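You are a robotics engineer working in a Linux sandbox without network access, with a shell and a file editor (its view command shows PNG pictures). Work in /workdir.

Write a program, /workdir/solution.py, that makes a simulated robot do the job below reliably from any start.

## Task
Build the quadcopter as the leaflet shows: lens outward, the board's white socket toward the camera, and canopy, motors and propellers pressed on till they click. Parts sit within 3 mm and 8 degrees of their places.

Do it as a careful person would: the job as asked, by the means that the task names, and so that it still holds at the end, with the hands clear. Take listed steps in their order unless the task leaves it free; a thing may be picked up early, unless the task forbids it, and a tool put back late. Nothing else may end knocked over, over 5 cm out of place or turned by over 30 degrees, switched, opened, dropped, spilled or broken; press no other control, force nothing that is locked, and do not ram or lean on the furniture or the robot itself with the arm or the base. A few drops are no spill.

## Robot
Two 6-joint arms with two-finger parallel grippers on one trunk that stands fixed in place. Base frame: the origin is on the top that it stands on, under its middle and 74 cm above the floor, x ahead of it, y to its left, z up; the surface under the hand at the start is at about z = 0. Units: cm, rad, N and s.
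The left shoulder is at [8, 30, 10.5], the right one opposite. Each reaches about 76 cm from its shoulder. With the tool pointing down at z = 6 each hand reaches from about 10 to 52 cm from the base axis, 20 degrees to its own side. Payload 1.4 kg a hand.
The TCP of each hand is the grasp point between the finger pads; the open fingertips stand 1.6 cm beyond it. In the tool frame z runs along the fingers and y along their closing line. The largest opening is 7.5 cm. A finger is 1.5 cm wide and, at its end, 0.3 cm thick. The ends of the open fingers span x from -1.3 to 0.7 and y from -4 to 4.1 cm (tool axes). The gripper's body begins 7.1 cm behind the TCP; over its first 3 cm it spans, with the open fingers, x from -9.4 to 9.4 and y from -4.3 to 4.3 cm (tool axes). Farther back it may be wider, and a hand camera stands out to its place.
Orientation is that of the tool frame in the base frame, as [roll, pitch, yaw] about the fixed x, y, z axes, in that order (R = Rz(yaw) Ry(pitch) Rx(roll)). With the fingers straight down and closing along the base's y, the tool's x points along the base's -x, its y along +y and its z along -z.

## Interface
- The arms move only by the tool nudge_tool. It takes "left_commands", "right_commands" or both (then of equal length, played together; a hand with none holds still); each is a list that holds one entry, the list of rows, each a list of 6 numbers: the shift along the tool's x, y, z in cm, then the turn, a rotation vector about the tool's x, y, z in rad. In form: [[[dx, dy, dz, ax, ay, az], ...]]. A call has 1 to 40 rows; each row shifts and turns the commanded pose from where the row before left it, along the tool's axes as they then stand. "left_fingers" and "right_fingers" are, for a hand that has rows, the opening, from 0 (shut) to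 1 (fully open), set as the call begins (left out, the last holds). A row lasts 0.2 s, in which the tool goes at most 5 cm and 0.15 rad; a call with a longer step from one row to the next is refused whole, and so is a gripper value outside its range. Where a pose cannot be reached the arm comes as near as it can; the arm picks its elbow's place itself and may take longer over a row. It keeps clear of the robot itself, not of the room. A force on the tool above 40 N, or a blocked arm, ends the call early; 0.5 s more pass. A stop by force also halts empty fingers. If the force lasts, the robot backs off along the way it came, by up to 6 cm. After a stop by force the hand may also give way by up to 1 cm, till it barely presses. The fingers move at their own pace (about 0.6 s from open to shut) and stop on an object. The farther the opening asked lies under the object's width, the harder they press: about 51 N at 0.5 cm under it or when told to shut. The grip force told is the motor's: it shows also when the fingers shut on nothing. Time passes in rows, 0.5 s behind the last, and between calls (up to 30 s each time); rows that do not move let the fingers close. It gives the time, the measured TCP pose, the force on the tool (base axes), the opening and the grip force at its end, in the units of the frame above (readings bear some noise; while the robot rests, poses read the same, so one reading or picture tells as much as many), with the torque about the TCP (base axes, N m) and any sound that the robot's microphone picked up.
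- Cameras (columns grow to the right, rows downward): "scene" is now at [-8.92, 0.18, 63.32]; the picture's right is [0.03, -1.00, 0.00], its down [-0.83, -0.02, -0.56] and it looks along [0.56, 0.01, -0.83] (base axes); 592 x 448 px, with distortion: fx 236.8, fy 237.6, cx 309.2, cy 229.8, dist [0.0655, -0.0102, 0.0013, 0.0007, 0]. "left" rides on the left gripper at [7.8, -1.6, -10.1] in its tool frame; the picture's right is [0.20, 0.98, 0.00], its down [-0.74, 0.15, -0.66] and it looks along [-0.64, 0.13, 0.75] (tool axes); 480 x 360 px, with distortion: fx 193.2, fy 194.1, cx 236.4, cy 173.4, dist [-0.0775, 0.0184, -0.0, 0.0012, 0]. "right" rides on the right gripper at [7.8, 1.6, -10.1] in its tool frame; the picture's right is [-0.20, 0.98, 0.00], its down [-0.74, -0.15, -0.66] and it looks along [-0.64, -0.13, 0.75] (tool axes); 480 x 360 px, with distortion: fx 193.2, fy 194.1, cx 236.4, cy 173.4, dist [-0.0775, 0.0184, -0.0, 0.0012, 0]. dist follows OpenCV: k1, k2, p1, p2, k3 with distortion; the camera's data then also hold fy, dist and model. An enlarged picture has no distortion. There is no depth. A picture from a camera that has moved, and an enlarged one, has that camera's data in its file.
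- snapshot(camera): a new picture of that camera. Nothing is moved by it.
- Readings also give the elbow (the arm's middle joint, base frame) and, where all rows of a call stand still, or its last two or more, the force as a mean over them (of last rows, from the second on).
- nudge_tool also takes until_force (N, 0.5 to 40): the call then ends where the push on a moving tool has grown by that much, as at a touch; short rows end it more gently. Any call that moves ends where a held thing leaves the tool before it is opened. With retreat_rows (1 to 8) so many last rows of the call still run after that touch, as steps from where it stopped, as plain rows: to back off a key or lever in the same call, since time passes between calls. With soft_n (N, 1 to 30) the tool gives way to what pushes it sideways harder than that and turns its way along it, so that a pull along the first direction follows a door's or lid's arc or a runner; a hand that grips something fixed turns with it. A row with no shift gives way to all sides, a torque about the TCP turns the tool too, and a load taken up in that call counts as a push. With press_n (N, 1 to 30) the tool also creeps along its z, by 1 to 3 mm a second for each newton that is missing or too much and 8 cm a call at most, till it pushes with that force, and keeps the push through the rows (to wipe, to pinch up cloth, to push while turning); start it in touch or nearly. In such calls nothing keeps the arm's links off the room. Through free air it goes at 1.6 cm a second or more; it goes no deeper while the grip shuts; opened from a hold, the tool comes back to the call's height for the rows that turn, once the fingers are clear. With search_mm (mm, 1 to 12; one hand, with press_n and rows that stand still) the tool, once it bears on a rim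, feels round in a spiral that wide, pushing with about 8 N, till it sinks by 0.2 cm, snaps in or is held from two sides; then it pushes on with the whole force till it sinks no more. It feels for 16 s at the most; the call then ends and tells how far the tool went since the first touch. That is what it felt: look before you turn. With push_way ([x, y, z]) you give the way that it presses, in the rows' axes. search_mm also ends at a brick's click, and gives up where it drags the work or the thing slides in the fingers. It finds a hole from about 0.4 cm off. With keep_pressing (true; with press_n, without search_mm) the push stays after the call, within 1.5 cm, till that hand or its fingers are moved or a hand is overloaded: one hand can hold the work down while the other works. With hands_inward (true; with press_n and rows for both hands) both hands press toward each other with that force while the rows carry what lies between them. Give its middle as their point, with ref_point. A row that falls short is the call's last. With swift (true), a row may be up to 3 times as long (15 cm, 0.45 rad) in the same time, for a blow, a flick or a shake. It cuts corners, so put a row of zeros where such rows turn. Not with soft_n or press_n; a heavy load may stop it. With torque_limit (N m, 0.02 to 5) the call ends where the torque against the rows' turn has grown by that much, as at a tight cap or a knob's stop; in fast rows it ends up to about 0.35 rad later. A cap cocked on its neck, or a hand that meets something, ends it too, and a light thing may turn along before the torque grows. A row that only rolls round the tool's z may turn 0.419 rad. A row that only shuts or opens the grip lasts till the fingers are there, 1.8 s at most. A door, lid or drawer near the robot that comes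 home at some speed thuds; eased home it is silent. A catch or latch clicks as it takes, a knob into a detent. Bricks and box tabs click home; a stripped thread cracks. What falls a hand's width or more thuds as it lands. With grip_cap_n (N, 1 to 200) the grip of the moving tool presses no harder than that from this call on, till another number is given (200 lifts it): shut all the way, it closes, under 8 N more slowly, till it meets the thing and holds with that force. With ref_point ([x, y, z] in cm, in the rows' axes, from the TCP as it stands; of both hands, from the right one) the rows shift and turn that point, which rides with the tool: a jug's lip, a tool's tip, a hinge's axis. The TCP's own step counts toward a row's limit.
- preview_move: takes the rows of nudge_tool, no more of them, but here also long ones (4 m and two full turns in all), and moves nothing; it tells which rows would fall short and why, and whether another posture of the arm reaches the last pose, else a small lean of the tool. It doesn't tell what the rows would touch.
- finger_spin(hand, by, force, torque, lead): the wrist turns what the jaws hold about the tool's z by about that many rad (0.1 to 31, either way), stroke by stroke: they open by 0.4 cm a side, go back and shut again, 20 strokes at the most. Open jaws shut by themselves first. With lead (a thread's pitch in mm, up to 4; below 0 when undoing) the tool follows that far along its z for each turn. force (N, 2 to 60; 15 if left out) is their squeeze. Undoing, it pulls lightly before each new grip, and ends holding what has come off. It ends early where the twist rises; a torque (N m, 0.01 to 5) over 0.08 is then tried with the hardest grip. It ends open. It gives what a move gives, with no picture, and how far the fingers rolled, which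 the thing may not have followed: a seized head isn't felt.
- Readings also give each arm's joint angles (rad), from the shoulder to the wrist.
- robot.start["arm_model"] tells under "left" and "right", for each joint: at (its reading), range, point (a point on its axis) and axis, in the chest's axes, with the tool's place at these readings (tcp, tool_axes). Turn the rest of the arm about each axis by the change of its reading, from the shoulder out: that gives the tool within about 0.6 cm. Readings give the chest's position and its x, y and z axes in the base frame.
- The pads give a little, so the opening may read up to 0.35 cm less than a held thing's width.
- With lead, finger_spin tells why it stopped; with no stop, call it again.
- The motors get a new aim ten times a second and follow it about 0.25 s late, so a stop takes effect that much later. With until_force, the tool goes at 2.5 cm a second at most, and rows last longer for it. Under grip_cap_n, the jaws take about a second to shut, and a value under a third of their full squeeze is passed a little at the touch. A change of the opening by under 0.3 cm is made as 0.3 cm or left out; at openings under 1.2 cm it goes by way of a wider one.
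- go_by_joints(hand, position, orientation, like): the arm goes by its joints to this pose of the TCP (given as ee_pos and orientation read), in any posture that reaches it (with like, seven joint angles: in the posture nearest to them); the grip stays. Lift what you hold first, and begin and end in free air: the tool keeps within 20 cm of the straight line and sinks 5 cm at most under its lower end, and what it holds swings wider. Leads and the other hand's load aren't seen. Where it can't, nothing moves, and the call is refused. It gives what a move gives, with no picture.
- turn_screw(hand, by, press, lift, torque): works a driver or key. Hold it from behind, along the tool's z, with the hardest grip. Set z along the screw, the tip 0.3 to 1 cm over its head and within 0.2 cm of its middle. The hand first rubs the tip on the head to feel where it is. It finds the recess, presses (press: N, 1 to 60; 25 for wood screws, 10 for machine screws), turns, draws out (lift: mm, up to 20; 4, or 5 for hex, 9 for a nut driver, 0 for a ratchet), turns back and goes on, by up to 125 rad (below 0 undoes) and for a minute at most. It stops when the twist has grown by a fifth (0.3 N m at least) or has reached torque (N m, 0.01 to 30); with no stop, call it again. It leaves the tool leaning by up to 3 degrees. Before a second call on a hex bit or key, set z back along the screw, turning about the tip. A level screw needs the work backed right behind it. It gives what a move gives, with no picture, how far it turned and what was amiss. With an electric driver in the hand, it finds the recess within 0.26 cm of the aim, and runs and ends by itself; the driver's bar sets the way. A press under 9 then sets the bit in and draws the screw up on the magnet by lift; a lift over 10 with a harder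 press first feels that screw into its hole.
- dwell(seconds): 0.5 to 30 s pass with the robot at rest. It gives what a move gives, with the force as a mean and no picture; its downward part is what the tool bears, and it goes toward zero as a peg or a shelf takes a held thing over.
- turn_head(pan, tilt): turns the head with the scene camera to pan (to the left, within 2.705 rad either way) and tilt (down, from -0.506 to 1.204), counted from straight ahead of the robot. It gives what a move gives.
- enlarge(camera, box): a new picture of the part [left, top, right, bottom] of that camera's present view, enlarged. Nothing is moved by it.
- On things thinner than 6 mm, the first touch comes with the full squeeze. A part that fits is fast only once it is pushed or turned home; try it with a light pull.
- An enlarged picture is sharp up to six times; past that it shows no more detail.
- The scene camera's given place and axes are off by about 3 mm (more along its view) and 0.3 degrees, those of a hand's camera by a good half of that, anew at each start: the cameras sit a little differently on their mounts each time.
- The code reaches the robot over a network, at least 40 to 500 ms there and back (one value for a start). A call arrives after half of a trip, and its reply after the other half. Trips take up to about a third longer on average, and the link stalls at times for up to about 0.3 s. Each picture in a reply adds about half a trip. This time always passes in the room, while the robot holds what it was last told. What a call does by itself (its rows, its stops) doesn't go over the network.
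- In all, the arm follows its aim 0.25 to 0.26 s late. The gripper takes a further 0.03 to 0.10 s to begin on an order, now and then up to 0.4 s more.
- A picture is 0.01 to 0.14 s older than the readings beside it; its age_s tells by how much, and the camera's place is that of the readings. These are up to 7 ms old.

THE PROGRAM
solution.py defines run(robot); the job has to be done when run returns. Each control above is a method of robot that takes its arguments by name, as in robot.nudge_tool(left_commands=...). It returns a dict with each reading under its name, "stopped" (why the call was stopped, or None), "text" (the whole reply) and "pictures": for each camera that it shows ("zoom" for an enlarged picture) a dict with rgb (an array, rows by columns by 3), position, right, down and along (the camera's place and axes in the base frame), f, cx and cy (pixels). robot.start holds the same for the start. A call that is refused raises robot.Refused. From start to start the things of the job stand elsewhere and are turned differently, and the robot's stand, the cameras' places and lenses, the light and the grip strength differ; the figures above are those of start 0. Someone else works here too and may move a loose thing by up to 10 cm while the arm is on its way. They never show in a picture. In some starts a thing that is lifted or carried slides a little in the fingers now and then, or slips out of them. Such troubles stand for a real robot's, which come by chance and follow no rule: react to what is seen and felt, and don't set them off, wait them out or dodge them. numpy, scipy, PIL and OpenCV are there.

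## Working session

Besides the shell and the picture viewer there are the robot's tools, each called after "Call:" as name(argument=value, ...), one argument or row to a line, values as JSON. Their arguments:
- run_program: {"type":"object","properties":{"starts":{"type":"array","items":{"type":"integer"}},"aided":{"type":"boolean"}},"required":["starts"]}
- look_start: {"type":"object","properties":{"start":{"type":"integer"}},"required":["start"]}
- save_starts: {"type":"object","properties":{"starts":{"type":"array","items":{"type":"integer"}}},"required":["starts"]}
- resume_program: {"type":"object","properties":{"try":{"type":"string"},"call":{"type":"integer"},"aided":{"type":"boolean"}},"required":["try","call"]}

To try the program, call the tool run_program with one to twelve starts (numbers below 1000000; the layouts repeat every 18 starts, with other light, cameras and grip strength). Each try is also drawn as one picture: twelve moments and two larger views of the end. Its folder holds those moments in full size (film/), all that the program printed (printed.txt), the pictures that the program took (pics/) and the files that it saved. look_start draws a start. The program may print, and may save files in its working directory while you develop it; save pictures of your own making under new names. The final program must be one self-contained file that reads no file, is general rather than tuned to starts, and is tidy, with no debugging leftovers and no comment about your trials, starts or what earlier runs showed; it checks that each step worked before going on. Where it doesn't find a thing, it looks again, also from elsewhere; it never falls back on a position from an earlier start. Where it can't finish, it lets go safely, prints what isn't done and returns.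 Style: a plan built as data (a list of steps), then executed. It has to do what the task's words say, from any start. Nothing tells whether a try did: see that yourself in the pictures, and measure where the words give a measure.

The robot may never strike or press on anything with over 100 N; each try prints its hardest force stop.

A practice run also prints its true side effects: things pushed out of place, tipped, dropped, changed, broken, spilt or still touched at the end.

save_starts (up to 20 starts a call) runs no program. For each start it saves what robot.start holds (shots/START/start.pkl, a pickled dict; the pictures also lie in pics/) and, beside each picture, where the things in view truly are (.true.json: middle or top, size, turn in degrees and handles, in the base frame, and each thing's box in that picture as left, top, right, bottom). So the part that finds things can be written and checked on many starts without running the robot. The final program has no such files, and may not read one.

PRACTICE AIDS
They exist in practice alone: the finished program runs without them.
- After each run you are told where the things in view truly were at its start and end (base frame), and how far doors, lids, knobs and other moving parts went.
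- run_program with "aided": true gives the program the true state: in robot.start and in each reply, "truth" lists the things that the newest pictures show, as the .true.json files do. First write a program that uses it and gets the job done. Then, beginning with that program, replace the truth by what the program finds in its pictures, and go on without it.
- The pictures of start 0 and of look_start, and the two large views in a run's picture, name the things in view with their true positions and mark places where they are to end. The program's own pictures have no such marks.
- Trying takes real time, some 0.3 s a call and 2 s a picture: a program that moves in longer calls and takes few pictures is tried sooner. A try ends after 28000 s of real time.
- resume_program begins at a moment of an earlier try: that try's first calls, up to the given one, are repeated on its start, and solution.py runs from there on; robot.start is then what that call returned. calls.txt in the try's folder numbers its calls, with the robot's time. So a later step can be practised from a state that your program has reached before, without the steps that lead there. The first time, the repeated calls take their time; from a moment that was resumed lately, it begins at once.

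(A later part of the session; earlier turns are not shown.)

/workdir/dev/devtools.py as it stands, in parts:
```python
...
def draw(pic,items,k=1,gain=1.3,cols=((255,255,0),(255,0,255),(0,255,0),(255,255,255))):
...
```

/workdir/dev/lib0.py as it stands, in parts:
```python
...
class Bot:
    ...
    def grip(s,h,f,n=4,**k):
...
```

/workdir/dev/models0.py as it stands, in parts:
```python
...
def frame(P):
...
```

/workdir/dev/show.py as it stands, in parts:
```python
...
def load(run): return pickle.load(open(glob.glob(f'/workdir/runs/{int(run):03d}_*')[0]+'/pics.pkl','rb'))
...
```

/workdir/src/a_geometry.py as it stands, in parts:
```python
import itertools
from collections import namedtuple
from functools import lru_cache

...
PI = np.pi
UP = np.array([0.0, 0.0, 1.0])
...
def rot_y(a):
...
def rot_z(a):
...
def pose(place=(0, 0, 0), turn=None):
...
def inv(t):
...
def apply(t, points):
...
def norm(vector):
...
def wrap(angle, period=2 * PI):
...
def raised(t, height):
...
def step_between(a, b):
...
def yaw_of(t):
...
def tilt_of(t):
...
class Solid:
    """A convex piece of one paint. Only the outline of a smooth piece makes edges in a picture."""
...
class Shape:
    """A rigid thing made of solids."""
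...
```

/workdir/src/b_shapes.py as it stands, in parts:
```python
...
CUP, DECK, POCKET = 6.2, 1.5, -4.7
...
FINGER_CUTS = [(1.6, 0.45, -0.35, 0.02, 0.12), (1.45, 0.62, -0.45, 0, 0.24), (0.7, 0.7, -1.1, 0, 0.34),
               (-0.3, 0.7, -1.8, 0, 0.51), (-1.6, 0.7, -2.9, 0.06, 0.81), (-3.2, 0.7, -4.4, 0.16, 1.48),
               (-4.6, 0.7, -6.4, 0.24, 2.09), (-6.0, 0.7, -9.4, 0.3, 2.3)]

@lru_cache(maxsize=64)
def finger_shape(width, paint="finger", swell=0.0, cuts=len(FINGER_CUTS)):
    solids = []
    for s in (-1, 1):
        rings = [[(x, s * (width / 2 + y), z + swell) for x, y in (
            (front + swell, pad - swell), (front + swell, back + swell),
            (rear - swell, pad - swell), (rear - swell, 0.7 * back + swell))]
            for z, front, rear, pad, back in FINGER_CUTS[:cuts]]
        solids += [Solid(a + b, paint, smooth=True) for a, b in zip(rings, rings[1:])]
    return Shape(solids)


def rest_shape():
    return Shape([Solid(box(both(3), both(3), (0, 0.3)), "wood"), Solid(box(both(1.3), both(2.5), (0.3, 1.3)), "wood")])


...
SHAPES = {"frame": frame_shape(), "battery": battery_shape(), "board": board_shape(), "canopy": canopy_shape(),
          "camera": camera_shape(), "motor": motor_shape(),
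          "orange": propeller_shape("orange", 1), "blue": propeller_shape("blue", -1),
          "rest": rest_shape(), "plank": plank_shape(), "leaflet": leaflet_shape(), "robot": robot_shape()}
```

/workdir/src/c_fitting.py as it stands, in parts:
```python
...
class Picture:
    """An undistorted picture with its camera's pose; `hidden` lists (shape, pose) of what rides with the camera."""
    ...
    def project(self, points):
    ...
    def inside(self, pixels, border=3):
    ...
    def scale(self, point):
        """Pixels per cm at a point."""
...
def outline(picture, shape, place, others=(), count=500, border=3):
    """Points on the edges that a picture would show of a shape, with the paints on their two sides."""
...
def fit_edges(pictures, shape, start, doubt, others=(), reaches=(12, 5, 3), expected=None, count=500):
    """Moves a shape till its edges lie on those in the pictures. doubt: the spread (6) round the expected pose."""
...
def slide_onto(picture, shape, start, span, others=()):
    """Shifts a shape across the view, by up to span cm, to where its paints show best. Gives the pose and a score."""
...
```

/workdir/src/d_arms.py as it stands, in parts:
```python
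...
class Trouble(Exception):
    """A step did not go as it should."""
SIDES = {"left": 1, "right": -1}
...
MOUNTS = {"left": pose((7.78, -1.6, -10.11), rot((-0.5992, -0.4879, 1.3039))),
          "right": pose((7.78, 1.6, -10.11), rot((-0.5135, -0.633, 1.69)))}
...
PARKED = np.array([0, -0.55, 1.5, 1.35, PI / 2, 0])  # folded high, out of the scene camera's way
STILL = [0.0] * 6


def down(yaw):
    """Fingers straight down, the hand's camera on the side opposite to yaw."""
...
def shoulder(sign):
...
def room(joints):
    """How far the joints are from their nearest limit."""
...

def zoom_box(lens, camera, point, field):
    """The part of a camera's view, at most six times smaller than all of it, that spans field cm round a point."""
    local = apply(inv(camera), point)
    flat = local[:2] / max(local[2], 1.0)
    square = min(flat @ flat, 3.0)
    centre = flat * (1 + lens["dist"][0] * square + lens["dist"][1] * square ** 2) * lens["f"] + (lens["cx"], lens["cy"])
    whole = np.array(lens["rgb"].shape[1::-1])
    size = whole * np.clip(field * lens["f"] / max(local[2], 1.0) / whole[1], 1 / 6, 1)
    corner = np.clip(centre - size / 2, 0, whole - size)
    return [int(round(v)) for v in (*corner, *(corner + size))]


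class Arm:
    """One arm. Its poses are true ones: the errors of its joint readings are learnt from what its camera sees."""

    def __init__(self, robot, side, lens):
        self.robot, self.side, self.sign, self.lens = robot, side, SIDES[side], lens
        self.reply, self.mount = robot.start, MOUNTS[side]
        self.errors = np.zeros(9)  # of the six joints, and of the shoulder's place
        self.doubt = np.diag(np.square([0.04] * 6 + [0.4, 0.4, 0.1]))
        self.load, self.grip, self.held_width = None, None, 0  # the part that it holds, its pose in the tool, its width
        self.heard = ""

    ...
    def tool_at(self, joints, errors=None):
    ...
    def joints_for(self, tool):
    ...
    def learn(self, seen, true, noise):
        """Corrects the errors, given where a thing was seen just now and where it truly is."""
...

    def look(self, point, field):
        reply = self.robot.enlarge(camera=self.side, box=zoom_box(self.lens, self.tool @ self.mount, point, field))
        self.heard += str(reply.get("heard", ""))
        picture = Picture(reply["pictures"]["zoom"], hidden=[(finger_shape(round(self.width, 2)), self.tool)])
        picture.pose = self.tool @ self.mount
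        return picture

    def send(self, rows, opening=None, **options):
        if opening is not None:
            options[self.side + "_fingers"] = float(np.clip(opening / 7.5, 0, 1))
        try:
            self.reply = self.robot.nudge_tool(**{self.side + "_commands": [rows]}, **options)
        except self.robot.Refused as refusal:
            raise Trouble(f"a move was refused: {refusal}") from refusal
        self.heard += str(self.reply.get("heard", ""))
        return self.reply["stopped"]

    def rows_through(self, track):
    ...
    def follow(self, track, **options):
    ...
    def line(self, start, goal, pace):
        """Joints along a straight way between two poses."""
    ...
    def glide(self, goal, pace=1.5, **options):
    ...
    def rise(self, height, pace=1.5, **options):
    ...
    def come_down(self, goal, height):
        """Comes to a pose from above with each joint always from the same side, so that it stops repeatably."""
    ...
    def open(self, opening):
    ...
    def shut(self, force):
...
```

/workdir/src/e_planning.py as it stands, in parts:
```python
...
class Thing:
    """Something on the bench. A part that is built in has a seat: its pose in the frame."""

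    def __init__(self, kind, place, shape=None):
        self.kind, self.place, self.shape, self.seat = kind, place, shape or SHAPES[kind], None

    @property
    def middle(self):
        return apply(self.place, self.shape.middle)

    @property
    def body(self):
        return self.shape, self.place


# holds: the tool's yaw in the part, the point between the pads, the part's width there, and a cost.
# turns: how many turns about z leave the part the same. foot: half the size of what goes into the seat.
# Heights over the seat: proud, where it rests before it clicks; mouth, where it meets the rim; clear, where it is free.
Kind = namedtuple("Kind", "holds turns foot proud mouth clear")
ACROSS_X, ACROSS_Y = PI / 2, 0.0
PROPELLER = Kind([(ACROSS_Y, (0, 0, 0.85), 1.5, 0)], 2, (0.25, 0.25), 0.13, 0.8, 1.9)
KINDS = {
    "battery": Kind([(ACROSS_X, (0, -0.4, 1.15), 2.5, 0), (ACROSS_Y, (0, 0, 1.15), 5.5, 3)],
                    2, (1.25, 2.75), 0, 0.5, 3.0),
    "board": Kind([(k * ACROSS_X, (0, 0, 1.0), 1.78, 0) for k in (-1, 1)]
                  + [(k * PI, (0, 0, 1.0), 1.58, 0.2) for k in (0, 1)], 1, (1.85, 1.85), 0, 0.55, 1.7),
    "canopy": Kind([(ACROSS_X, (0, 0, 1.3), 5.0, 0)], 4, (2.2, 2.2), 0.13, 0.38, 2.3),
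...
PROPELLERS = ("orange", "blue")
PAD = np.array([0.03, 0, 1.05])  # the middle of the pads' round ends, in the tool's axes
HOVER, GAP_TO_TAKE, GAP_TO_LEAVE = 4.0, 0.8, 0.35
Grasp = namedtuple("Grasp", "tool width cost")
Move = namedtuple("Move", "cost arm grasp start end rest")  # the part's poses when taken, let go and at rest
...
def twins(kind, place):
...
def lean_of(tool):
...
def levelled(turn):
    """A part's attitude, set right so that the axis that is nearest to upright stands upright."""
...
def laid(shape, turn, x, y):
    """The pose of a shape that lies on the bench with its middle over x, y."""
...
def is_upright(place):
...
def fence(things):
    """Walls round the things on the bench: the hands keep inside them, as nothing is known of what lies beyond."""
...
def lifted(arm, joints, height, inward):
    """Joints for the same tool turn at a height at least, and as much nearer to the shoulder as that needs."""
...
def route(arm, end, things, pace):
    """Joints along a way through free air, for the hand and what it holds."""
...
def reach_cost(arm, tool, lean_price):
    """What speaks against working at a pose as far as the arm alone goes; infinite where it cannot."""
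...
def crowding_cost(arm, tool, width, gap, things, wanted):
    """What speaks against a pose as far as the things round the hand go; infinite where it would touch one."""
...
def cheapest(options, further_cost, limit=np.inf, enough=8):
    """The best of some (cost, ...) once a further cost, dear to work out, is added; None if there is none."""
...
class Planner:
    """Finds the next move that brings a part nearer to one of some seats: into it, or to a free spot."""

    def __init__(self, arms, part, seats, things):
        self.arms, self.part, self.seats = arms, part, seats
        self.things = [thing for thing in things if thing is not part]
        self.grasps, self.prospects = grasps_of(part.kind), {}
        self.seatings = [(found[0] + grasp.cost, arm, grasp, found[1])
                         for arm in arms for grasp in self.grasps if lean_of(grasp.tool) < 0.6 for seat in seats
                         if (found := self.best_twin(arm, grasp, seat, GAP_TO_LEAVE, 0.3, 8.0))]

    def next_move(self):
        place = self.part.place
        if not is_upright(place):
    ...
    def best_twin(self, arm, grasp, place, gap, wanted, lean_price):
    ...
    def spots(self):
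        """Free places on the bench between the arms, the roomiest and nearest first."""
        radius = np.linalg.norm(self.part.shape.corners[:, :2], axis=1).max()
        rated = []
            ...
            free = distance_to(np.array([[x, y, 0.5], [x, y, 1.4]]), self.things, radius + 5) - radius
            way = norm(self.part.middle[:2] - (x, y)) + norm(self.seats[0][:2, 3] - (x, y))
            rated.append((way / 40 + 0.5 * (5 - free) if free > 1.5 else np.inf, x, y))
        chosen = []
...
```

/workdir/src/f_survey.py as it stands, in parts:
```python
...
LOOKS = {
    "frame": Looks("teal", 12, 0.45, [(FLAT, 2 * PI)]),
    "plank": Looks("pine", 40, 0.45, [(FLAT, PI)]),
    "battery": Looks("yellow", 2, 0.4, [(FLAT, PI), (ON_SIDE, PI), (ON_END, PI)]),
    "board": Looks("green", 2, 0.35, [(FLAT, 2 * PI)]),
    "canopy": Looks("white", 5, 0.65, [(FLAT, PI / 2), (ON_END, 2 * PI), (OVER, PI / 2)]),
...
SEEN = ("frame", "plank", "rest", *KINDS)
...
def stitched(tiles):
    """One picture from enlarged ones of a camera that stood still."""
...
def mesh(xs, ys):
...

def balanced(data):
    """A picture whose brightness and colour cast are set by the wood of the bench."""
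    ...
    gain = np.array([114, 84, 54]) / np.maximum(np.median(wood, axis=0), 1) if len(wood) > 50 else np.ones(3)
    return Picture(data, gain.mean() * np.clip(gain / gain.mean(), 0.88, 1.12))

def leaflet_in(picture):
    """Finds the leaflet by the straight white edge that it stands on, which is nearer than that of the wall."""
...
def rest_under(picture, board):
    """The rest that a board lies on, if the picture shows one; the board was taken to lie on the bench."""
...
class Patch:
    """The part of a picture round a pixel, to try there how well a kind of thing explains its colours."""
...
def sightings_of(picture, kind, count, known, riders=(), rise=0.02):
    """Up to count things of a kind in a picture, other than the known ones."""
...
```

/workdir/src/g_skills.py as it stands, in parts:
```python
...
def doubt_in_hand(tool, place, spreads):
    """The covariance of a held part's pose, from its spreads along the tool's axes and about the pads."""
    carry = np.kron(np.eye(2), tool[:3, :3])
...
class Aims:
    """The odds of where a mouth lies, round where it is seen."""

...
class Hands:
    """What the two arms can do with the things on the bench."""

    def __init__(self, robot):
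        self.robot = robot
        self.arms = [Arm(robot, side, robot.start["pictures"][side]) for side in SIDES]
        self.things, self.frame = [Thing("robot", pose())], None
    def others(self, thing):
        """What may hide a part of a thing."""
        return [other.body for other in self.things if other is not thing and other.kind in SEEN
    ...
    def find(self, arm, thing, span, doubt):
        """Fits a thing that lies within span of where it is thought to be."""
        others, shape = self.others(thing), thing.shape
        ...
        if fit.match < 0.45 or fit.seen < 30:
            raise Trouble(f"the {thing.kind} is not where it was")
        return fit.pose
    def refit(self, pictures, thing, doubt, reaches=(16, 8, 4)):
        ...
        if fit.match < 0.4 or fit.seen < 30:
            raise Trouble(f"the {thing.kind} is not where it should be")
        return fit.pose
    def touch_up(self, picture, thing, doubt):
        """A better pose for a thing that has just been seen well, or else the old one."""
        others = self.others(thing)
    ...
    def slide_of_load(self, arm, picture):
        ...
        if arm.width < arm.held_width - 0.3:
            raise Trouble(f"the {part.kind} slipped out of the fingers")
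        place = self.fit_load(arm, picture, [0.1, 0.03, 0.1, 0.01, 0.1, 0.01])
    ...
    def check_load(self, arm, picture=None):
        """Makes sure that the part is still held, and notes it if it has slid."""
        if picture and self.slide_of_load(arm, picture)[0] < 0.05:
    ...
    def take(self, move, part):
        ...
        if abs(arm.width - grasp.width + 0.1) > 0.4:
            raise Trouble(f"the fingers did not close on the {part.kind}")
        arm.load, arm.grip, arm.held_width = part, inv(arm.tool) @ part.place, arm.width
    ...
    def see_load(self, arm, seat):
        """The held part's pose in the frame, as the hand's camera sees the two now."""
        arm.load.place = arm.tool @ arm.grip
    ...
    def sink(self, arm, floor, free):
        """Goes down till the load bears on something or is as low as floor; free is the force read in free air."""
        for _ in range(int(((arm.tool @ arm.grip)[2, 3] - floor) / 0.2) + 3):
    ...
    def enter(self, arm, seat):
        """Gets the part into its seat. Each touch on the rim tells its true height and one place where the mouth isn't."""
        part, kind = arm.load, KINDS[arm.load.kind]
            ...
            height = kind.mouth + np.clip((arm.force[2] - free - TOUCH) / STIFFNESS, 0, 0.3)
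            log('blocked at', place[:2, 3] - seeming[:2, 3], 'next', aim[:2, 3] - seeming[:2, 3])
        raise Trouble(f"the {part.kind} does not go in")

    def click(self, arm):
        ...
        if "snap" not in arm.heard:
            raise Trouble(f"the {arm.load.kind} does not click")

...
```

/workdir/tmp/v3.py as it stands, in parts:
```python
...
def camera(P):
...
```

```bash
cd /workdir && cp -r src tmp/src_backup1 && python3 - <<'EOF'
def sub(path,a,b,n=1):
    s=open(path).read(); assert a in s,(path,a); open(path,'w').write(s.replace(a,b,n))
s=open('src/d_arms.py').read()
a=s.index('def zoom_box'); b=s.index('class Arm:')
s=s[:a]+'''def raw_pixels(lens, camera, points):
    """Where points show in a camera's own, distorted view."""
    local = apply(inv(camera), points)
    flat = local[..., :2] / np.maximum(local[..., 2:], 1.0)
    square = np.minimum((flat ** 2).sum(-1, keepdims=True), 3.0)
    return flat * (1 + lens["dist"][0] * square + lens["dist"][1] * square ** 2) * lens["f"] + (lens["cx"], lens["cy"])


def zoom_box(lens, camera, point, field):
    """The part of a camera's view, at most six times smaller than all of it, that spans field cm round a point."""
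    whole = np.array(lens["rgb"].shape[1::-1])
    size = whole * np.clip(field * lens["f"] / max(apply(inv(camera), point)[2], 1.0) / whole[1], 1 / 6, 1)
    corner = np.clip(raw_pixels(lens, camera, point) - size / 2, 0, whole - size)
    return [int(round(v)) for v in (*corner, *(corner + size))]


def tile_boxes(lens, corners, zoom):
    """Parts of a camera's view, zoom times smaller than all of it, that together cover some pixels."""
    whole = np.array(lens["rgb"].shape[1::-1])
    size = whole // zoom
    first, last = np.clip(np.min(corners, 0), 0, whole - size), np.clip(np.max(corners, 0), size, whole)
    counts = np.maximum(np.ceil((last - first - 6) / (size - 6)), 1).astype(int)
    xs, ys = (np.linspace(*row).astype(int) for row in zip(first, last - size, counts))
    return [[int(v) for v in (x, y, x + size[0], y + size[1])] for y in ys for x in xs]


'''+s[b:]
a=s.index('    def look(self'); b=s.index('    def send(')
s=s[:a]+'''    @property
    def fingers(self):
        return finger_shape(round(self.width, 2)), self.tool

    def enlarged(self, part_of_view):
        reply = self.robot.enlarge(camera=self.side, box=part_of_view)
        self.heard += str(reply.get("heard", ""))
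        right, lower, along, position = (self.tool @ self.mount)[:3].T
        return dict(reply["pictures"]["zoom"], right=right, down=lower, along=along, position=position)

    def look(self, point, field):
        return Picture(self.enlarged(zoom_box(self.lens, self.tool @ self.mount, point, field)), hidden=[self.fingers])

'''+s[b:]
s=s.replace('''        self.errors = np.zeros(9)  # of the six joints, and of the shoulder's place
        self.doubt = np.diag(np.square([0.04] * 6 + [0.4, 0.4, 0.1]))
''','''        self.errors, self.doubt = np.zeros(9), FIRST_DOUBT.copy()  # of the six joints, and of the shoulder's place
''').replace('''STILL = [0.0] * 6
''','''STILL = [0.0] * 6
FIRST_DOUBT = np.diag(np.square([0.04] * 6 + [0.4, 0.4, 0.1]))
''')
open('src/d_arms.py','w').write(s)
sub('src/f_survey.py','def balanced(data):','def balanced(data, hidden=()):')
sub('src/f_survey.py','0.88, 1.12))','0.88, 1.12), hidden)')

sub('src/e_planning.py','''        self.seatings = [(found[0] + grasp.cost, arm, grasp, found[1])
                         for arm in arms for grasp in self.grasps if lean_of(grasp.tool) < 0.6 for seat in seats
                         if (found := self.best_twin(arm, grasp, seat, GAP_TO_LEAVE, 0.3, 8.0))]
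''','''        self.seatings = [(found[0] + grasp.cost, arm, grasp, found[1])
                         for arm in arms for grasp in self.grasps if lean_of(grasp.tool) < 0.6
                         if (found := self.best_twin(arm, grasp, seat, GAP_TO_LEAVE, 0.3, 8.0))]
''')
sub('src/e_planning.py','''    """Finds the next move that brings a part nearer to one of some seats: into it, or to a free spot."""

    def __init__(self, arms, part, seats, things):
        self.arms, self.part, self.seats = arms, part, seats
''','''    """Finds the next move that brings a part nearer to its seat: into it, or to a free spot."""

    def __init__(self, arms, part, seat, things):
        self.arms, self.part, self.seat = arms, part, seat
''')
sub('src/e_planning.py','self.seats[0][:2, 3]','self.seat[:2, 3]')
s=open('src/e_planning.py').read()
s+='''
    def put_away(self, arm):
        """The best move to a free spot for the part as an arm holds it now."""
        def landing(end):
            return crowding_cost(arm, end @ grasp.tool, grasp.width, GAP_TO_LEAVE, self.things, 0.5)

        grasp, turn = Grasp(inv(arm.grip), arm.held_width, 0), levelled((arm.tool @ arm.grip)[:3, :3])
        ends = [(cost, laid(self.part.shape, rot_z(yaw) @ turn, x, y))
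                for cost, x, y in self.spots() for yaw in np.arange(12) * PI / 6]
        best = cheapest([(cost + reach_cost(arm, end @ grasp.tool, 1.0), end) for cost, end in ends], landing)
        return best and Move(best[0], arm, grasp, self.part.place, best[1], best[1])
'''
open('src/e_planning.py','w').write(s)
EOF
cat > src/g_bench.py <<'EOF'
# ---------------------------------------------------------------- what the robot knows of the bench

class Bench:
    """The things on the bench as last seen, and the ways to look at them."""

    def __init__(self, robot, stock):
        self.robot, self.stock = robot, stock
        self.arms = [Arm(robot, side, robot.start["pictures"][side]) for side in SIDES]
        self.lens = robot.start["pictures"]["scene"]
        self.scene_camera = Picture(self.lens).pose
        self.things, self.frame = [Thing("robot", pose())], None

    def of_kind(self, kind):
        return [thing for thing in self.things if thing.kind == kind]

    def missing(self):
        return [kind for kind, count in self.stock.items() if len(self.of_kind(kind)) < count]

    def near(self, thing):
        """What may hide a part of a thing."""
        return [other for other in self.things if other is not thing and other.kind in SEEN
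                and norm(other.middle - thing.middle) < other.shape.radius + thing.shape.radius + 3]

    def others(self, thing):
        return [other.body for other in self.near(thing)]

    def put_frame(self, place):
        self.frame.place = place
        for thing in self.things:
            if thing.seat is not None:
                thing.place = place @ thing.seat

    def park(self, arm):
        if np.abs(arm.joints - PARKED).max() > 0.1:
            arm.follow(route(arm, PARKED, self.things, 4.5))

    def travel(self, arm, tool, **options):
        self.park(self.arms[arm is self.arms[0]])
        arm.follow(route(arm, arm.joints_for(tool), self.things, 3.0 if arm.load else 4.5), **options)
        if arm.load:
            arm.load.place = arm.tool @ arm.grip

    def hover_over(self, arm, point, height, roll, lean):
        """Takes an open hand high over a point, or as near to that as it gets."""
        turn = down(np.arctan2(*(point[:2] - shoulder(arm.sign)[:2])[::-1]) + roll) @ rot_y(lean)
        view = lifted(arm, arm.joints_for(pose(point + 3 * turn[:, 0] + height * UP, turn)), height, 0)
        self.travel(arm, arm.tool_at(view), opening=7.5)

    # the whole bench

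    def scene_view(self, boxes):
        return stitched([self.robot.enlarge(camera="scene", box=part)["pictures"]["zoom"] for part in boxes])

    def overview(self):
        corners = raw_pixels(self.lens, self.scene_camera, [(x, y, 0) for x in (-4, 27, 58) for y in (-52, 0, 52)])
        return balanced(self.scene_view(tile_boxes(self.lens, corners, 4)))

    @staticmethod
    def hand_overview(arm):
        boxes = tile_boxes(arm.lens, [(3, 3), np.array(arm.lens["rgb"].shape[1::-1]) - 3], 2)
        return balanced(stitched([arm.enlarged(part) for part in boxes]), [arm.fingers])

    def note_frame(self, picture, rise=0.02):
        """Looks for the frame, with what is built into it, in a picture. Tells whether it is there."""
        riders = [(thing.shape, thing.seat) for thing in self.things if thing.seat is not None]
        known = [thing for thing in self.things if thing is not self.frame and thing.seat is None]
        for sighting in sightings_of(picture, "frame", 1, known, riders, rise):
            if not self.frame:
                self.frame = Thing("frame", sighting.pose)
                self.things.append(self.frame)
            shift, turn = sighting.pose[:2, 3] - self.frame.place[:2, 3], yaw_of(inv(self.frame.place) @ sighting.pose)
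            if norm(shift) > 0.7 or abs(wrap(turn, PI)) > 0.04:
                self.put_frame(sighting.pose)
            return True
        return False

    def note_parts(self, picture, rise=0.02):
        for kind in self.missing():
            count = self.stock[kind] - len(self.of_kind(kind))
            self.things += [Thing(kind, s.pose) for s in sightings_of(picture, kind, count, self.things, (), rise)]

    def note_furniture(self, picture):
        if not self.of_kind("leaflet") and (leaflet := leaflet_in(picture)) is not None:
            self.things.append(Thing("leaflet", leaflet))
        known = [thing for thing in self.things if thing.kind != "plank"]
        for plank in sightings_of(picture, "plank", 1, known):
            self.things = known + [Thing("plank", plank.pose)]
        if not self.frame and not self.of_kind("rest"):
            for board in sightings_of(picture, "board", 1, self.things):
                if (rest := rest_under(picture, board.pose)) is not None:
                    self.things.append(Thing("rest", rest))

    def look_over(self):
        """Finds anew, with the scene camera, all that is not built in."""
        for arm in self.arms:
            self.park(arm)
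        picture = self.overview()
        self.things = [t for t in self.things if t.seat is not None or t.kind not in ("fence", *KINDS)]
        self.note_furniture(picture)
        seen = self.note_frame(picture)
        self.note_parts(picture)
        self.things.append(Thing("fence", pose(), fence(self.things)))
        log('survey', picture, self.things)
        if not seen and not any(self.note_frame(view, 0.5) for view in self.tour()):
            raise Trouble("the frame is not to be seen")

    def tour(self):
        """Pictures of the bench from the hands' cameras, beginning with what the arms hide from the scene camera."""
        for (x, y), arm, roll in itertools.product(((22, 30), (22, 8), (40, 10), (38, 34)), self.arms, (1.2, -1.2)):
            try:
                self.hover_over(arm, np.array([x, arm.sign * y, 0.0]), 15, roll, 0)
            except Trouble:
                continue
            yield self.hand_overview(arm)

    def look_for_missing(self):
        views = self.tour()
        while self.missing() and (view := next(views, None)):
            self.note_parts(view, 0.3)
            log('survey', view, self.things)

    # single things

    def find(self, arm, thing, span, doubt):
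        """Fits a thing that lies within span of where it is thought to be."""
        others, shape = self.others(thing), thing.shape
        wide = arm.look(thing.middle, 2 * (shape.radius + span))
        start, _ = slide_onto(wide, shape, thing.place, span, others)
        fit = fit_edges([wide], shape, start, doubt, others, (18, 9, 4), thing.place)
        log('find', thing.kind, fit, thing.place, wide, shape, others)
        if fit.match < 0.55 or fit.seen < 30:
            raise Trouble(f"the {thing.kind} is not where it was")
        return fit.pose

    def find_frame(self, arm):
        self.put_frame(self.find(arm, self.frame, 1.5, np.array([1, 1, 0.4, 0.02, 0.02, 0.05])))

    def recognise(self, arm, part):
        """Finds out afresh how a loose part under a hand lies."""
        picture = arm.look(part.middle, 2 * part.shape.radius + 4)
        sighting = Patch(picture, part.kind, picture.project(part.middle), self.near(part)).best(0.3)
        log('recognise', part.kind, Fit(part.place if sighting.pose is None else sighting.pose, sighting.score, 0, 0), part.place, picture, part.shape, self.others(part))
        if sighting.score < 0.4:
            raise Trouble(f"the {part.kind} is not where it was")
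        return min(twins(part.kind, sighting.pose), key=lambda twin: norm(step_between(part.place, twin)[3:]))

    def refit(self, picture, thing, doubt, reaches=(12, 6, 3)):
        others = self.others(thing)
        fit = fit_edges([picture], thing.shape, thing.place, doubt, others, reaches)
        log('refit', thing.kind, fit, thing.place, picture, thing.shape, others)
        if fit.match < 0.4 or fit.seen < 30:
            raise Trouble(f"the {thing.kind} is not where it should be")
        return fit.pose

    def touch_up(self, picture, thing, doubt):
        """A better pose for a thing that has just been seen well, or else the old one."""
        others = self.others(thing)
        start, _ = slide_onto(picture, thing.shape, thing.place, 0.5, others)
        fit = fit_edges([picture], thing.shape, start, doubt, others, (10, 5, 3), thing.place)
        log('touch', thing.kind, fit, thing.place, picture, thing.shape, others)
        return fit.pose if fit.match > 0.4 and norm(fit.pose[:3, 3] - thing.place[:3, 3]) < 0.7 else thing.place

    # the arms' errors

    @staticmethod
    def find_mount(arm):
        """Learns how a hand's camera sits from its picture of the fingers."""
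        picture, shape = arm.look(apply(arm.tool, (0, 0, -0.5)), 9), finger_shape(round(arm.width, 2), "black", 6)
        picture.hidden = []
        fit = fit_edges([picture], shape, arm.tool, np.array([0.2] * 3 + [0.003] * 3))
        log('fingers', arm.side, fit, arm.tool, picture, shape, [])
        if fit.match > 0.3:
            arm.mount = inv(fit.pose) @ picture.pose

    def calibrate(self, side):
        """Learns the errors of an arm's readings from three views of the frame, which has to stay put meanwhile."""
        arm, true = self.arms[list(SIDES).index(side)], self.frame.place
        arm.errors, arm.doubt, arm.mount = np.zeros(9), FIRST_DOUBT.copy(), MOUNTS[side]
        for k, view in enumerate(((13, 0, 0), (9, 1.1, 0.15), (9, -1.1, -0.15))):
            self.hover_over(arm, true[:3, 3], *view)
            if k == 0:
                self.find_mount(arm)
            seen = self.find(arm, self.frame, 4.5 if k == 0 else 2.5, np.array([3, 3, 2, 0.08, 0.08, 0.1]))
            arm.learn(seen, true, [0.12, 0.12, 0.08, 0.005, 0.005, 0.008])
            log('errors', np.degrees(arm.errors[:6]), arm.errors[6:])
        self.park(arm)
        picture = Picture(self.scene_view([zoom_box(self.lens, self.scene_camera, self.frame.middle, 28)]))
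        moved = step_between(true, self.refit(picture, self.frame, np.array([1, 1, 0.02, 0.001, 0.001, 0.1]), (8, 4, 3)))
        if norm(moved[:2]) > 0.25 or abs(moved[5]) > 0.025:
            raise Trouble("the frame has been moved")
EOF
rm src/g_skills.py
cat > src/h_hands.py <<'EOF'
# ---------------------------------------------------------------- taking, setting down and building in

GRIP = 35  # N
TOUCH, STIFFNESS = 3.5, 25  # N that tell a touch, and N for each cm that a hand is told to go beyond it


def doubt_in_hand(tool, place, spreads):
    """The covariance of a held part's pose, from its spreads along the tool's axes and about the pads."""
    carry = np.kron(np.eye(2), tool[:3, :3])
    carry[:3, 3:] = np.cross(tool[:3, :3].T, place[:3, 3] - apply(tool, PAD)).T
    return carry @ np.diag(np.square(spreads)) @ carry.T


def is_holding(arm):
    return bool(arm.load) and arm.width > arm.held_width - 0.3


class Aims:
    """The odds of where a mouth lies, round where it is seen."""

    def __init__(self):
        ticks = np.linspace(-0.24, 0.24, 33)
        self.spots = mesh(ticks, ticks)
        self.odds = 1 / (1 + (self.spots ** 2).sum(-1) / 0.07 ** 2) ** 2

    def after_miss(self, landed):
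        self.odds *= 1 - 0.8 * np.exp(-(np.linalg.norm(self.spots - landed, axis=-1) / 0.055) ** 4)
        return self.spots.reshape(-1, 2)[cv2.GaussianBlur(self.odds, (0, 0), 3).argmax()]


class Hands(Bench):
    """What the two arms can do with the things on the bench."""

    # the part in the hand

    @staticmethod
    def look_at_load(arm):
        return arm.look(apply(arm.tool @ arm.grip, arm.load.shape.middle), 2 * arm.load.shape.radius + 1.2)

    def fit_load(self, arm, picture, spreads, search=False):
        """Fits the held part. With search, it is also looked for where it may have slid or swung to."""
        part, tool = arm.load, arm.tool
        if not is_holding(arm):
            raise Trouble(f"the {part.kind} slipped out of the fingers")
        part.place, others = tool @ arm.grip, self.others(part)
        doubt = doubt_in_hand(tool, part.place, spreads)
        fit = fit_edges([picture], part.shape, part.place, doubt, others, (12, 6, 3))
        if search:
            for swing in (0, -0.15, 0.15, -0.35, 0.35):
                start = tool @ pose(PAD, rot_y(swing)) @ pose(-PAD) @ arm.grip
                start, _ = slide_onto(picture, part.shape, start, 0.8, others)
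                other = fit_edges([picture], part.shape, start, doubt * 4, others, (18, 9, 4, 3), part.place)
                fit = other if other.match > fit.match + 0.03 else fit
        log('search' if search else 'load', part.kind, fit, part.place, picture, part.shape, others)
        return fit

    def slide_of_load(self, arm, picture, search=False):
        """How far the held part has slid in a picture, and its fit."""
        part, fit = arm.load, self.fit_load(arm, picture, [0.1, 0.03, 0.1, 0.01, 0.1, 0.01], search)
        before, after = (picture.project(apply(t, part.shape.outer)) for t in (part.place, fit.pose))
        slide = np.linalg.norm(after - before, axis=1).mean() / picture.scale(part.middle)
        log('slide', slide)
        return slide, fit

    def check_load(self, arm, picture=None):
        """Makes sure that the part is still held, and notes it if it has slid."""
        if picture:
            slide, fit = self.slide_of_load(arm, picture)
            if slide < 0.05 and fit.match > 0.4:
                return
        picture = self.look_at_load(arm)
        slide, fit = self.slide_of_load(arm, picture)
        if slide > 0.1 or fit.match < 0.45:
            slide, fit = self.slide_of_load(arm, picture, search=True)
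        if fit.match < 0.35:
            raise Trouble(f"the {arm.load.kind} has shifted in the fingers")
        if slide > 0.03:
            arm.load.place, arm.grip = fit.pose, inv(arm.tool) @ fit.pose

    # taking and setting down

    def has_room(self, arm, tool, width, gap, part):
        things = [thing for thing in self.things if thing is not part]
        return room(arm.joints_for(tool)) > 0 and crowding_cost(arm, tool, width, gap, things, 0.5) < np.inf

    def reach_for(self, move, part):
        """Hovers over a part and looks at it. Tells whether it lies as the move was planned for."""
        arm, grasp, part.place = move.arm, move.grasp, move.start
        self.travel(arm, raised(part.place @ grasp.tool, HOVER), opening=grasp.width + 2 * GAP_TO_TAKE)
        part.place = self.recognise(arm, part)
        return (norm(step_between(move.start, part.place)[3:]) < 0.2
                and self.has_room(arm, part.place @ grasp.tool, grasp.width, GAP_TO_TAKE, part))

    def take(self, move, part):
        arm, grasp = move.arm, move.grasp
        slant = 0.1 if part.kind in PROPELLERS or part.place[2, 3] > 1.6 else 0.015
        for height in (0.9, 0, 0, 0, 0):
            arm.glide(raised(part.place @ grasp.tool, height))
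            picture = arm.look(part.middle, 2 * part.shape.radius + 1.2)
            part.place = self.touch_up(picture, part, np.array([0.2, 0.2, 0.15, slant, slant, 0.05]))
            miss = step_between(arm.tool, part.place @ grasp.tool)
            log('miss', miss[:3], np.degrees(miss[3:]))
            if norm(miss[:2]) < 0.2 and abs(miss[2]) < 0.12:
                break
        arm.shut(GRIP)
        if abs(arm.width - grasp.width + 0.1) > 0.3:
            raise Trouble(f"the fingers did not close on the {part.kind}")
        arm.load, arm.grip, arm.held_width = part, inv(arm.tool) @ part.place, arm.width
        arm.grip[1, 3] -= apply(arm.grip, apply(grasp.tool, PAD))[1]
        arm.rise(HOVER)
        picture, spreads = self.look_at_load(arm), [0.1, 0.1, 0.1, 0.015, 0.03, 0.05]
        fit = self.fit_load(arm, picture, spreads)
        if fit.match < 0.45 or norm(fit.pose[:3, 3] - part.place[:3, 3]) > 0.15:
            fit = self.fit_load(arm, picture, spreads, search=True)
        if fit.match < 0.35:
            raise Trouble(f"the {part.kind} is not held as it should be")
        arm.grip = inv(arm.tool) @ fit.pose
        log('grip', step_between(inv(grasp.tool), arm.grip))

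    @staticmethod
    def let_go(arm):
        arm.open(arm.width + 2 * GAP_TO_LEAVE + 0.1)
        arm.load = None
        arm.rise(HOVER)

    @staticmethod
    def push(arm, force, rows=8):
        arm.send([STILL] * rows, press_n=force, push_way=[float(v) for v in -arm.tool[2, :3]])

    def land(self, move):
        """Feels the way down to the bench with the held part, and leaves it there."""
        arm, part = move.arm, move.arm.load
        lowest = apply(move.end, part.shape.outer)[:, 2].min()
        arm.glide(raised(move.end @ inv(arm.grip), 0.6 - lowest), until_force=12)
        self.push(arm, 2)
        log('landed', step_between(move.end, arm.tool @ arm.grip))
        self.let_go(arm)
        part.place = move.rest

    def set_down(self, move):
        arm, part = move.arm, move.arm.load
        self.travel(arm, raised(move.end @ inv(arm.grip), HOVER))
        self.check_load(arm)
        self.land(move)
        part.place = self.recognise(arm, part)

    def put_away(self, arm):
        """Lays the held part on a free spot. As the frame may have been moved, it is looked for first."""
        part = arm.load
        arm.rise(max(7.5 - apply(arm.tool @ arm.grip, part.shape.outer)[:, 2].min(), 0.1))
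        part.place = arm.tool @ arm.grip
        if not self.note_frame(self.hand_overview(arm), 0.3):
            self.note_frame(self.overview())
        move = Planner([], part, self.frame.place, self.things).put_away(arm)
        if not move:
            raise Trouble(f"there is no free spot for the {part.kind}")
        self.travel(arm, raised(move.end @ inv(arm.grip), HOVER))
        self.land(move)

    def free_hands(self):
        for arm in self.arms:
            if is_holding(arm):
                self.put_away(arm)
            elif arm.load or arm.tool[2, 3] < 8:
                self.let_go(arm)

    # building in

    def see_load(self, arm, seat):
        """The held part's pose in the frame, as the hand's camera sees the two now."""
        arm.load.place = arm.tool @ arm.grip
        picture = arm.look(apply(self.frame.place, seat[:3, 3] * 0.75), 12)
        self.put_frame(self.refit(picture, self.frame, np.array([0.3, 0.3, 0.1, 0.004, 0.004, 0.03])))
        self.check_load(arm, picture)
        place = inv(self.frame.place) @ arm.tool @ arm.grip
        log('miss', step_between(seat, place)[:3], np.degrees(step_between(seat, place)[3:]), 'F', arm.force)
        return place

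    def hold_over(self, arm, seat, height):
        arm.come_down(raised(self.frame.place @ seat, height) @ inv(arm.grip), 0.9)

    def line_up(self, arm, seat, height, allowed):
        for _ in range(3):
            self.hold_over(arm, seat, height)
            if norm(step_between(seat, self.see_load(arm, seat))[:2]) < allowed:
                break

    @staticmethod
    def sink(arm, floor, free):
        """Goes down till the load bears on something or is as low as floor; free is the force read in free air."""
        for _ in range(int(((arm.tool @ arm.grip)[2, 3] - floor) / 0.2) + 3):
            if arm.force[2] - free > TOUCH or (arm.tool @ arm.grip)[2, 3] < floor:
                break
            arm.rise(-0.2)

    def enter(self, arm, seat):
        """Gets the part into its seat. Each touch on the rim tells its true height and one place where the mouth isn't."""
        part, kind = arm.load, KINDS[arm.load.kind]
        self.line_up(arm, seat, kind.clear, 0.3)
        self.line_up(arm, seat, kind.mouth + 0.35, 0.15)
        free, aims, aim, height = arm.force[2], Aims(), seat, kind.mouth - 0.2
        for _ in range(14):
            self.hold_over(arm, aim, height)
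            self.sink(arm, (self.frame.place @ aim)[2, 3] - 0.2, free)
            place = self.see_load(arm, seat)
            top = (place[2, 3] - seat[2, 3]) + np.abs(place[2, :2]) @ kind.foot
            log('ENTER', part.kind, top)
            if top < (kind.mouth + kind.proud) / 2:
                return free
            sight = place[:3, 3] - apply(inv(self.frame.place) @ arm.tool, arm.mount[:3, 3])
            seeming = pose(sight / sight[2] * np.clip(top - kind.mouth, -0.25, 0.25)) @ seat
            aim = pose((*aims.after_miss(place[:2, 3] - seeming[:2, 3]), 0)) @ seeming
            height = kind.mouth + np.clip((arm.force[2] - free - TOUCH) / STIFFNESS, 0, 0.3)
            log('blocked at', place[:2, 3] - seeming[:2, 3], 'next', aim[:2, 3] - seeming[:2, 3])
        raise Trouble(f"the {part.kind} does not go in")

    def click(self, arm):
        """Presses ever harder till the part is heard to click."""
        for force in (12, 20, 30):
            if "snap" not in arm.heard:
                self.push(arm, force)
        self.push(arm, 1)
        if "snap" not in arm.heard:
            arm.send(arm.rows_through(arm.line(arm.tool, raised(arm.tool, -2), 0.15)), until_force=36)
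            self.push(arm, 1)
        if "snap" not in arm.heard:
            raise Trouble(f"the {arm.load.kind} does not click")

    def check_seated(self, arm, part):
        """Looks at a part that has been let go in its seat, and notes just where it sits."""
        self.find_frame(arm)
        picture = arm.look(part.middle, 2 * part.shape.radius + 1.5)
        miss = step_between(part.place, self.refit(picture, part, np.array([0.2] * 3 + [0.1] * 3), (16, 8, 4)))
        log('SEATED', part.kind, miss[:3], np.degrees(miss[3:]))
        if norm(miss[:2]) > 0.25 or abs(miss[2]) > 0.25 or norm(miss[3:5]) > 0.06 or abs(miss[5]) > 0.1:
            raise Trouble(f"the {part.kind} does not sit right")
        part.place = self.refit(picture, part, np.array([0.1, 0.1, 0.005, 0.001, 0.001, 0.03]))
        part.seat = inv(self.frame.place) @ part.place

    def build_in(self, move):
        arm, part, seat = move.arm, move.arm.load, inv(self.frame.place) @ move.end
        clicks = KINDS[part.kind].proud > 0
        self.travel(arm, raised(move.end @ inv(arm.grip), HOVER))
        self.check_load(arm)
        self.find_frame(arm)
        if not self.has_room(arm, self.frame.place @ seat @ inv(arm.grip), arm.width, 0.2, part):
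            raise Trouble(f"the {part.kind} does not go in as it is held")
        arm.heard = ""
        free = self.enter(arm, seat)
        if clicks:
            self.click(arm)
        else:
            arm.rise(np.clip((arm.force[2] - free) / STIFFNESS, 0, 0.3))
        part.seat, arm.load = seat, None
        self.put_frame(self.frame.place)
        self.let_go(arm)
        try:
            self.check_seated(arm, part)
        except Trouble:
            if not clicks:  # what has clicked is home, and would not come off again without the frame
                part.seat = None
                raise
EOF
cat > src/i_job.py <<'EOF'
# ---------------------------------------------------------------- the job

Step = namedtuple("Step", "name action arguments")
ATTEMPTS = 8


class Job(Hands):
    """The kinds of step that the plan is made of."""

    def built_in(self, kind, place):
        return [part for part in self.of_kind(kind) if part.seat is not None and norm(part.seat[:2, 3] - place[:2]) < 1]

    def next_move(self, kind, seat):
        loose = [part for part in self.of_kind(kind) if part.seat is None]
        for part in sorted(loose, key=lambda p: (not is_upright(p.place), norm(p.middle - seat[:3, 3]))):
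            if move := Planner(self.arms, part, seat, self.things).next_move():
                log('MOVE', move.arm.side, move.rest is not None, np.degrees(lean_of(move.start @ move.grasp.tool)), np.degrees(lean_of(move.end @ move.grasp.tool)), move.cost)
                return part, move
        raise Trouble(f"no {kind} is within reach" if loose else f"no {kind} is to be seen")

    def build(self, kind, place, base=None):
        """Builds a part in at a place in the frame, or squarely on the base part that sits there."""
        place, yaw = np.array(place, float), 0.0
        for part in self.built_in(base, place):
            place[:2], yaw = part.seat[:2, 3], 0 if base == "motor" else yaw_of(part.seat)
        for _ in range(8):
            if self.built_in(kind, place):
                return
            part, move = self.next_move(kind, self.frame.place @ pose(place, rot_z(yaw)))
            if self.reach_for(move, part):
                self.take(move, part)
                if move.rest is None:
                    self.build_in(move)
                else:
                    self.set_down(move)
        if not self.built_in(kind, place):
            raise Trouble(f"no way was found to get the {kind} to its place")

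    def check_all(self):
        """With the hands clear: the quadcopter is there as a whole, and no part of it lies about."""
        for arm in self.arms:
            self.park(arm)
        picture = self.overview()
        if not self.note_frame(picture):
            raise Trouble("the quadcopter is not to be seen")
        log('survey', picture, self.things)
        for kind in self.stock:
            if sightings_of(picture, kind, 1, self.things):
                raise Trouble(f"a loose {kind} lies on the bench")

    def start_afresh(self):
        self.free_hands()
        self.look_over()
        if all(arm.errors.any() for arm in self.arms):
            self.look_for_missing()

    def see_through(self, step):
        """Does a step, starting afresh after each trouble. Tells whether it got done."""
        for attempt in range(ATTEMPTS):
            try:
                if attempt:
                    self.start_afresh()
                step.action(self, *step.arguments)
                return True
            except Trouble as trouble:
                print(f"{step.name}: {trouble}")
                log('Trouble', trouble)
        return False

    def give_up(self):
        for tidy in (self.free_hands, *(partial(self.park, arm) for arm in self.arms)):
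            try:
                tidy()
            except Trouble as trouble:
                print(f"while clearing away: {trouble}")


# The corners of the frame as seen with its nose ahead, and the colour of the propeller on each.
ROTORS = [("front right", -CUP, -CUP, "orange"), ("front left", CUP, -CUP, "blue"),
          ("rear left", CUP, CUP, "orange"), ("rear right", -CUP, CUP, "blue")]
PLAN = [
    Step("look over the bench", Job.look_over, ()),
    *(Step(f"calibrate the {side} arm", Job.calibrate, (side,)) for side in SIDES),
    Step("look for hidden parts", Job.look_for_missing, ()),
    Step("battery into its tray", Job.build, ("battery", (0, 0, DECK))),
    Step("board onto the posts, socket to the nose", Job.build, ("board", (0, 0, 3.43))),
    Step("canopy over the board", Job.build, ("canopy", (0, 0, 3.2), "board")),
    Step("camera into its pocket, lens outward", Job.build, ("camera", (0, POCKET, DECK))),
    *(Step(f"{name} motor", Job.build, ("motor", (x, y, 1.6))) for name, x, y, _ in ROTORS),
    *(Step(f"{name} propeller", Job.build, (colour, (x, y, 3.8), "motor")) for name, x, y, colour in ROTORS),
    Step("check the whole, hands clear", Job.check_all, ())]


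def run(robot):
    job = Job(robot, Counter(step.arguments[0] for step in PLAN if step.action is Job.build))
    for index, step in enumerate(PLAN):
        log('=====', step.name, job)
        if not job.see_through(step):
            job.give_up()
            print("Not done:", "; ".join(step.name for step in PLAN[index:]))
            return
    print("The quadcopter is built.")
EOF
python3 - <<'EOF'
def sub(path,a,b,n=1):
    s=open(path).read(); assert a in s,(path,a); open(path,'w').write(s.replace(a,b,n))
sub('src/a_geometry.py','from collections import namedtuple\nfrom functools import lru_cache','from collections import Counter, namedtuple\nfrom functools import lru_cache, partial')
s=open('src/b_shapes.py').read()
a=s.index('@lru_cache(maxsize=64)\ndef finger_shape'); b=s.index('def rest_shape')
s=s[:a]+'''@lru_cache(maxsize=64)
def finger_shape(width, paint="finger", cuts=len(FINGER_CUTS)):
    solids = []
    for s in (-1, 1):
        rings = [[(x, s * (width / 2 + y), z) for x, y in ((front, pad), (front, back), (rear, pad), (rear, 0.7 * back))]
                 for z, front, rear, pad, back in FINGER_CUTS[:cuts]]
        solids += [Solid(a + b, paint, smooth=True) for a, b in zip(rings, rings[1:])]
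    return Shape(solids)


'''+s[b:]
open('src/b_shapes.py','w').write(s)
sub('src/g_bench.py','''        for kind in self.missing():
''','''        for kind in sorted(self.missing(), key=lambda k: LOOKS[k].paint == "grey"):  # other parts have grey on them too
''')
EOF
cat > dev/harness.py <<'EOF'
import sys, os, time, traceback; sys.path.insert(0,'/workdir/dev')
import devtools as D
from devtools import *
cv2.setNumThreads(1)
LOG=open('log.txt','w'); os.makedirs('fits',exist_ok=True); ST=dict(n=0,clock=0,fits=0,t0=time.time(),step=-1)
def fmt(x):
    if isinstance(x,np.ndarray): return '['+' '.join('%.2f'%v for v in x.ravel())+']'
    if isinstance(x,(float,np.floating)): return '%.2f'%x
    return str(x)
def log(*a):
    if a[0]=='guess': a=a[:5]+(a[5][:3,3],'yaw%.0f tilt%.0f'%(np.degrees(yaw_of(a[5])),np.degrees(tilt_of(a[5]))))
    if a[0]=='=====': ST['step']+=1; dump(a[2]); a=a[:2]+('step',ST['step'],'call',ST['n'],'wall %.0f'%(time.time()-ST['t0']))
    if a[0]=='survey':
        _,pic,things=a; k=ST['fits']=ST['fits']+1; it=[t.body for t in things if t.kind in SEEN and pic.inside(pic.project(t.middle))]
        try: cv2.imwrite('fits/%04d.jpg'%k,draw(pic,it,gain=1.1)[:,:,::-1],[1,90]); save(k,pic,dict(things=[(t.kind,t.place,t.seat) for t in things]))
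        except Exception as e: print('draw',e,file=LOG)
        a=('  #%d survey'%k,' '.join('%s(%.1f,%.1f,%.1f%s)'%(t.kind[:3],*t.middle,'' if is_upright(t.place) else 'L') for t in things if t.kind in SEEN and t.seat is None))
    if len(a)==7 and isinstance(a[2],Fit):
        tag,kind,fit,before,pic,shape,others=a; d=step_between(before,fit.pose); k=ST['fits']=ST['fits']+1
        try:
            im=np.clip(pic.rgb*1.15,0,255).astype('u1'); l=outline(pic,shape,fit.pose,others,700)
            for (x,y),w in zip(l.pixels,l.weights): im[int(round(y)),int(round(x))]=(255,255,0) if w>.5 else (255,80,255)
            cv2.imwrite('fits/%04d.jpg'%k,im[:,:,::-1],[1,92])
            save(k,pic,dict(kind=kind,before=before,fit=fit.pose,others=[(next((n for n,s in SHAPES.items() if s is o[0]),None),o[1]) for o in others]))
        except Exception as e: print('draw',e,file=LOG)
        a=('  #%d'%k,tag,kind,'m%.2f n%d'%(fit.match,fit.seen),d[:3],np.degrees(d[3:]))
    print(*map(fmt,a),file=LOG,flush=True)
def save(k,pic,d):
    pickle.dump(dict(d,jpg=cv2.imencode('.jpg',np.clip(pic.rgb,0,255).astype('u1'),[1,97])[1],f=pic.f,centre=pic.centre,call=ST['n'],pose=pic.pose,width=ST.get('width'),tool=pic.hidden[0][1] if pic.hidden else None),open('fits/%04d.pkl'%k,'wb'))
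D.log=log
class Proxy:
    def __init__(s,r): s.r=r; s.start=r.start; s.Refused=r.Refused; s.seen=set(r.start)|{h+" joints allow a turn about the tool's z of" for h in SIDES}
    def __getattr__(s,name):
        def f(**k):
            r=getattr(s.r,name)(**k); ST['n']+=1; ST['clock']=r.get('clock',ST['clock'])
            if name not in('enlarge','snapshot'):
                h='left' if 'left_commands' in k else 'right'; ST['width']=r[h+'_width']
                extra={x:r[x] for x in r if x not in s.seen and x not in('truth','text') and 'mean force' not in x}
                opts={x:(round(v,2) if isinstance(v,float) else v) for x,v in k.items() if 'commands' not in x and x!='push_way'}
                print('%d t%.0f %s%d %s -> %s F%s w%.2f g%.0f %s %s'%(ST['n'],ST['clock'],h[0].upper(),len(k.get(h+'_commands',[[]])[0]),opts or '',fmt(np.array(r[h+'_ee_pos'])),' '.join('%.0f'%v for v in r[h+'_wrist_force']),r[h+'_width'],r[h+'_finger_force'],r.get('stopped') or '',extra or ''),file=LOG,flush=True)
            elif r.get('heard'): print('HEARD in picture',r['heard'],file=LOG,flush=True)
            return r
        return f
def dump(h):
    lens=lambda l:dict({k:v for k,v in l.items() if k!='rgb'},shape=l['rgb'].shape)
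    st=dict(things=[(t.kind,t.place,t.seat) for t in h.things],arms=[(a.errors,a.doubt,a.mount) for a in h.arms],lens=dict(left=lens(h.arms[0].lens),right=lens(h.arms[1].lens),scene=lens(h.lens)),step=ST['step'])
    pickle.dump(st,open('state_%d.pkl'%ST['n'],'wb'))
STOCK=Counter(step.arguments[0] for step in PLAN if step.action is Job.build)
def restore(robot,path):
    st=pickle.load(open(path,'rb')); robot.start=dict(robot.start,pictures={k:dict(l,rgb=np.zeros(l['shape'],'u1')) for k,l in st['lens'].items()})
    ST['n']=int(path.split('_')[-1][:-4]); ST['step']=st['step']-1
    h=Job(robot,STOCK); h.things=[]
    for k,p,s in st['things']:
        if k=='fence': continue
        t=Thing(k,p); t.seat=s; h.things.append(t)
    h.things.append(Thing('fence',pose(),fence(h.things)))
    h.frame=[t for t in h.things if t.kind=='frame'][0]
    for a,(e,d,m) in zip(h.arms,st['arms']): a.errors,a.doubt,a.mount=e,d,m
    return h,st['step']
def go(robot,state=None,last=99):
    robot=Proxy(robot)
    try:
        if state or last<99:
            h,first=restore(robot,state) if state else (Job(robot,STOCK),0)
            for step in PLAN[first:last+1]:
                log('=====',step.name,h)
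                if not h.see_through(step): print('FAILED',step.name); h.give_up(); break
        else: run(robot)
    except Exception:
        log(traceback.format_exc()); print(traceback.format_exc()[-600:])
    print('calls',ST['n'],'clock',ST['clock'],'wall %.0f cpu %.0f'%(time.time()-ST['t0'],time.process_time()))
EOF
cat > solution.py <<'EOF'
import sys; sys.path.insert(0,'/workdir/dev')
def run(robot):
    import harness
    harness.go(robot,last=4)
EOF
cd tmp && python3 -c "
import sys; sys.path.insert(0,'/workdir/dev'); import harness; print(len(harness.PLAN))"
```

```text
17
```

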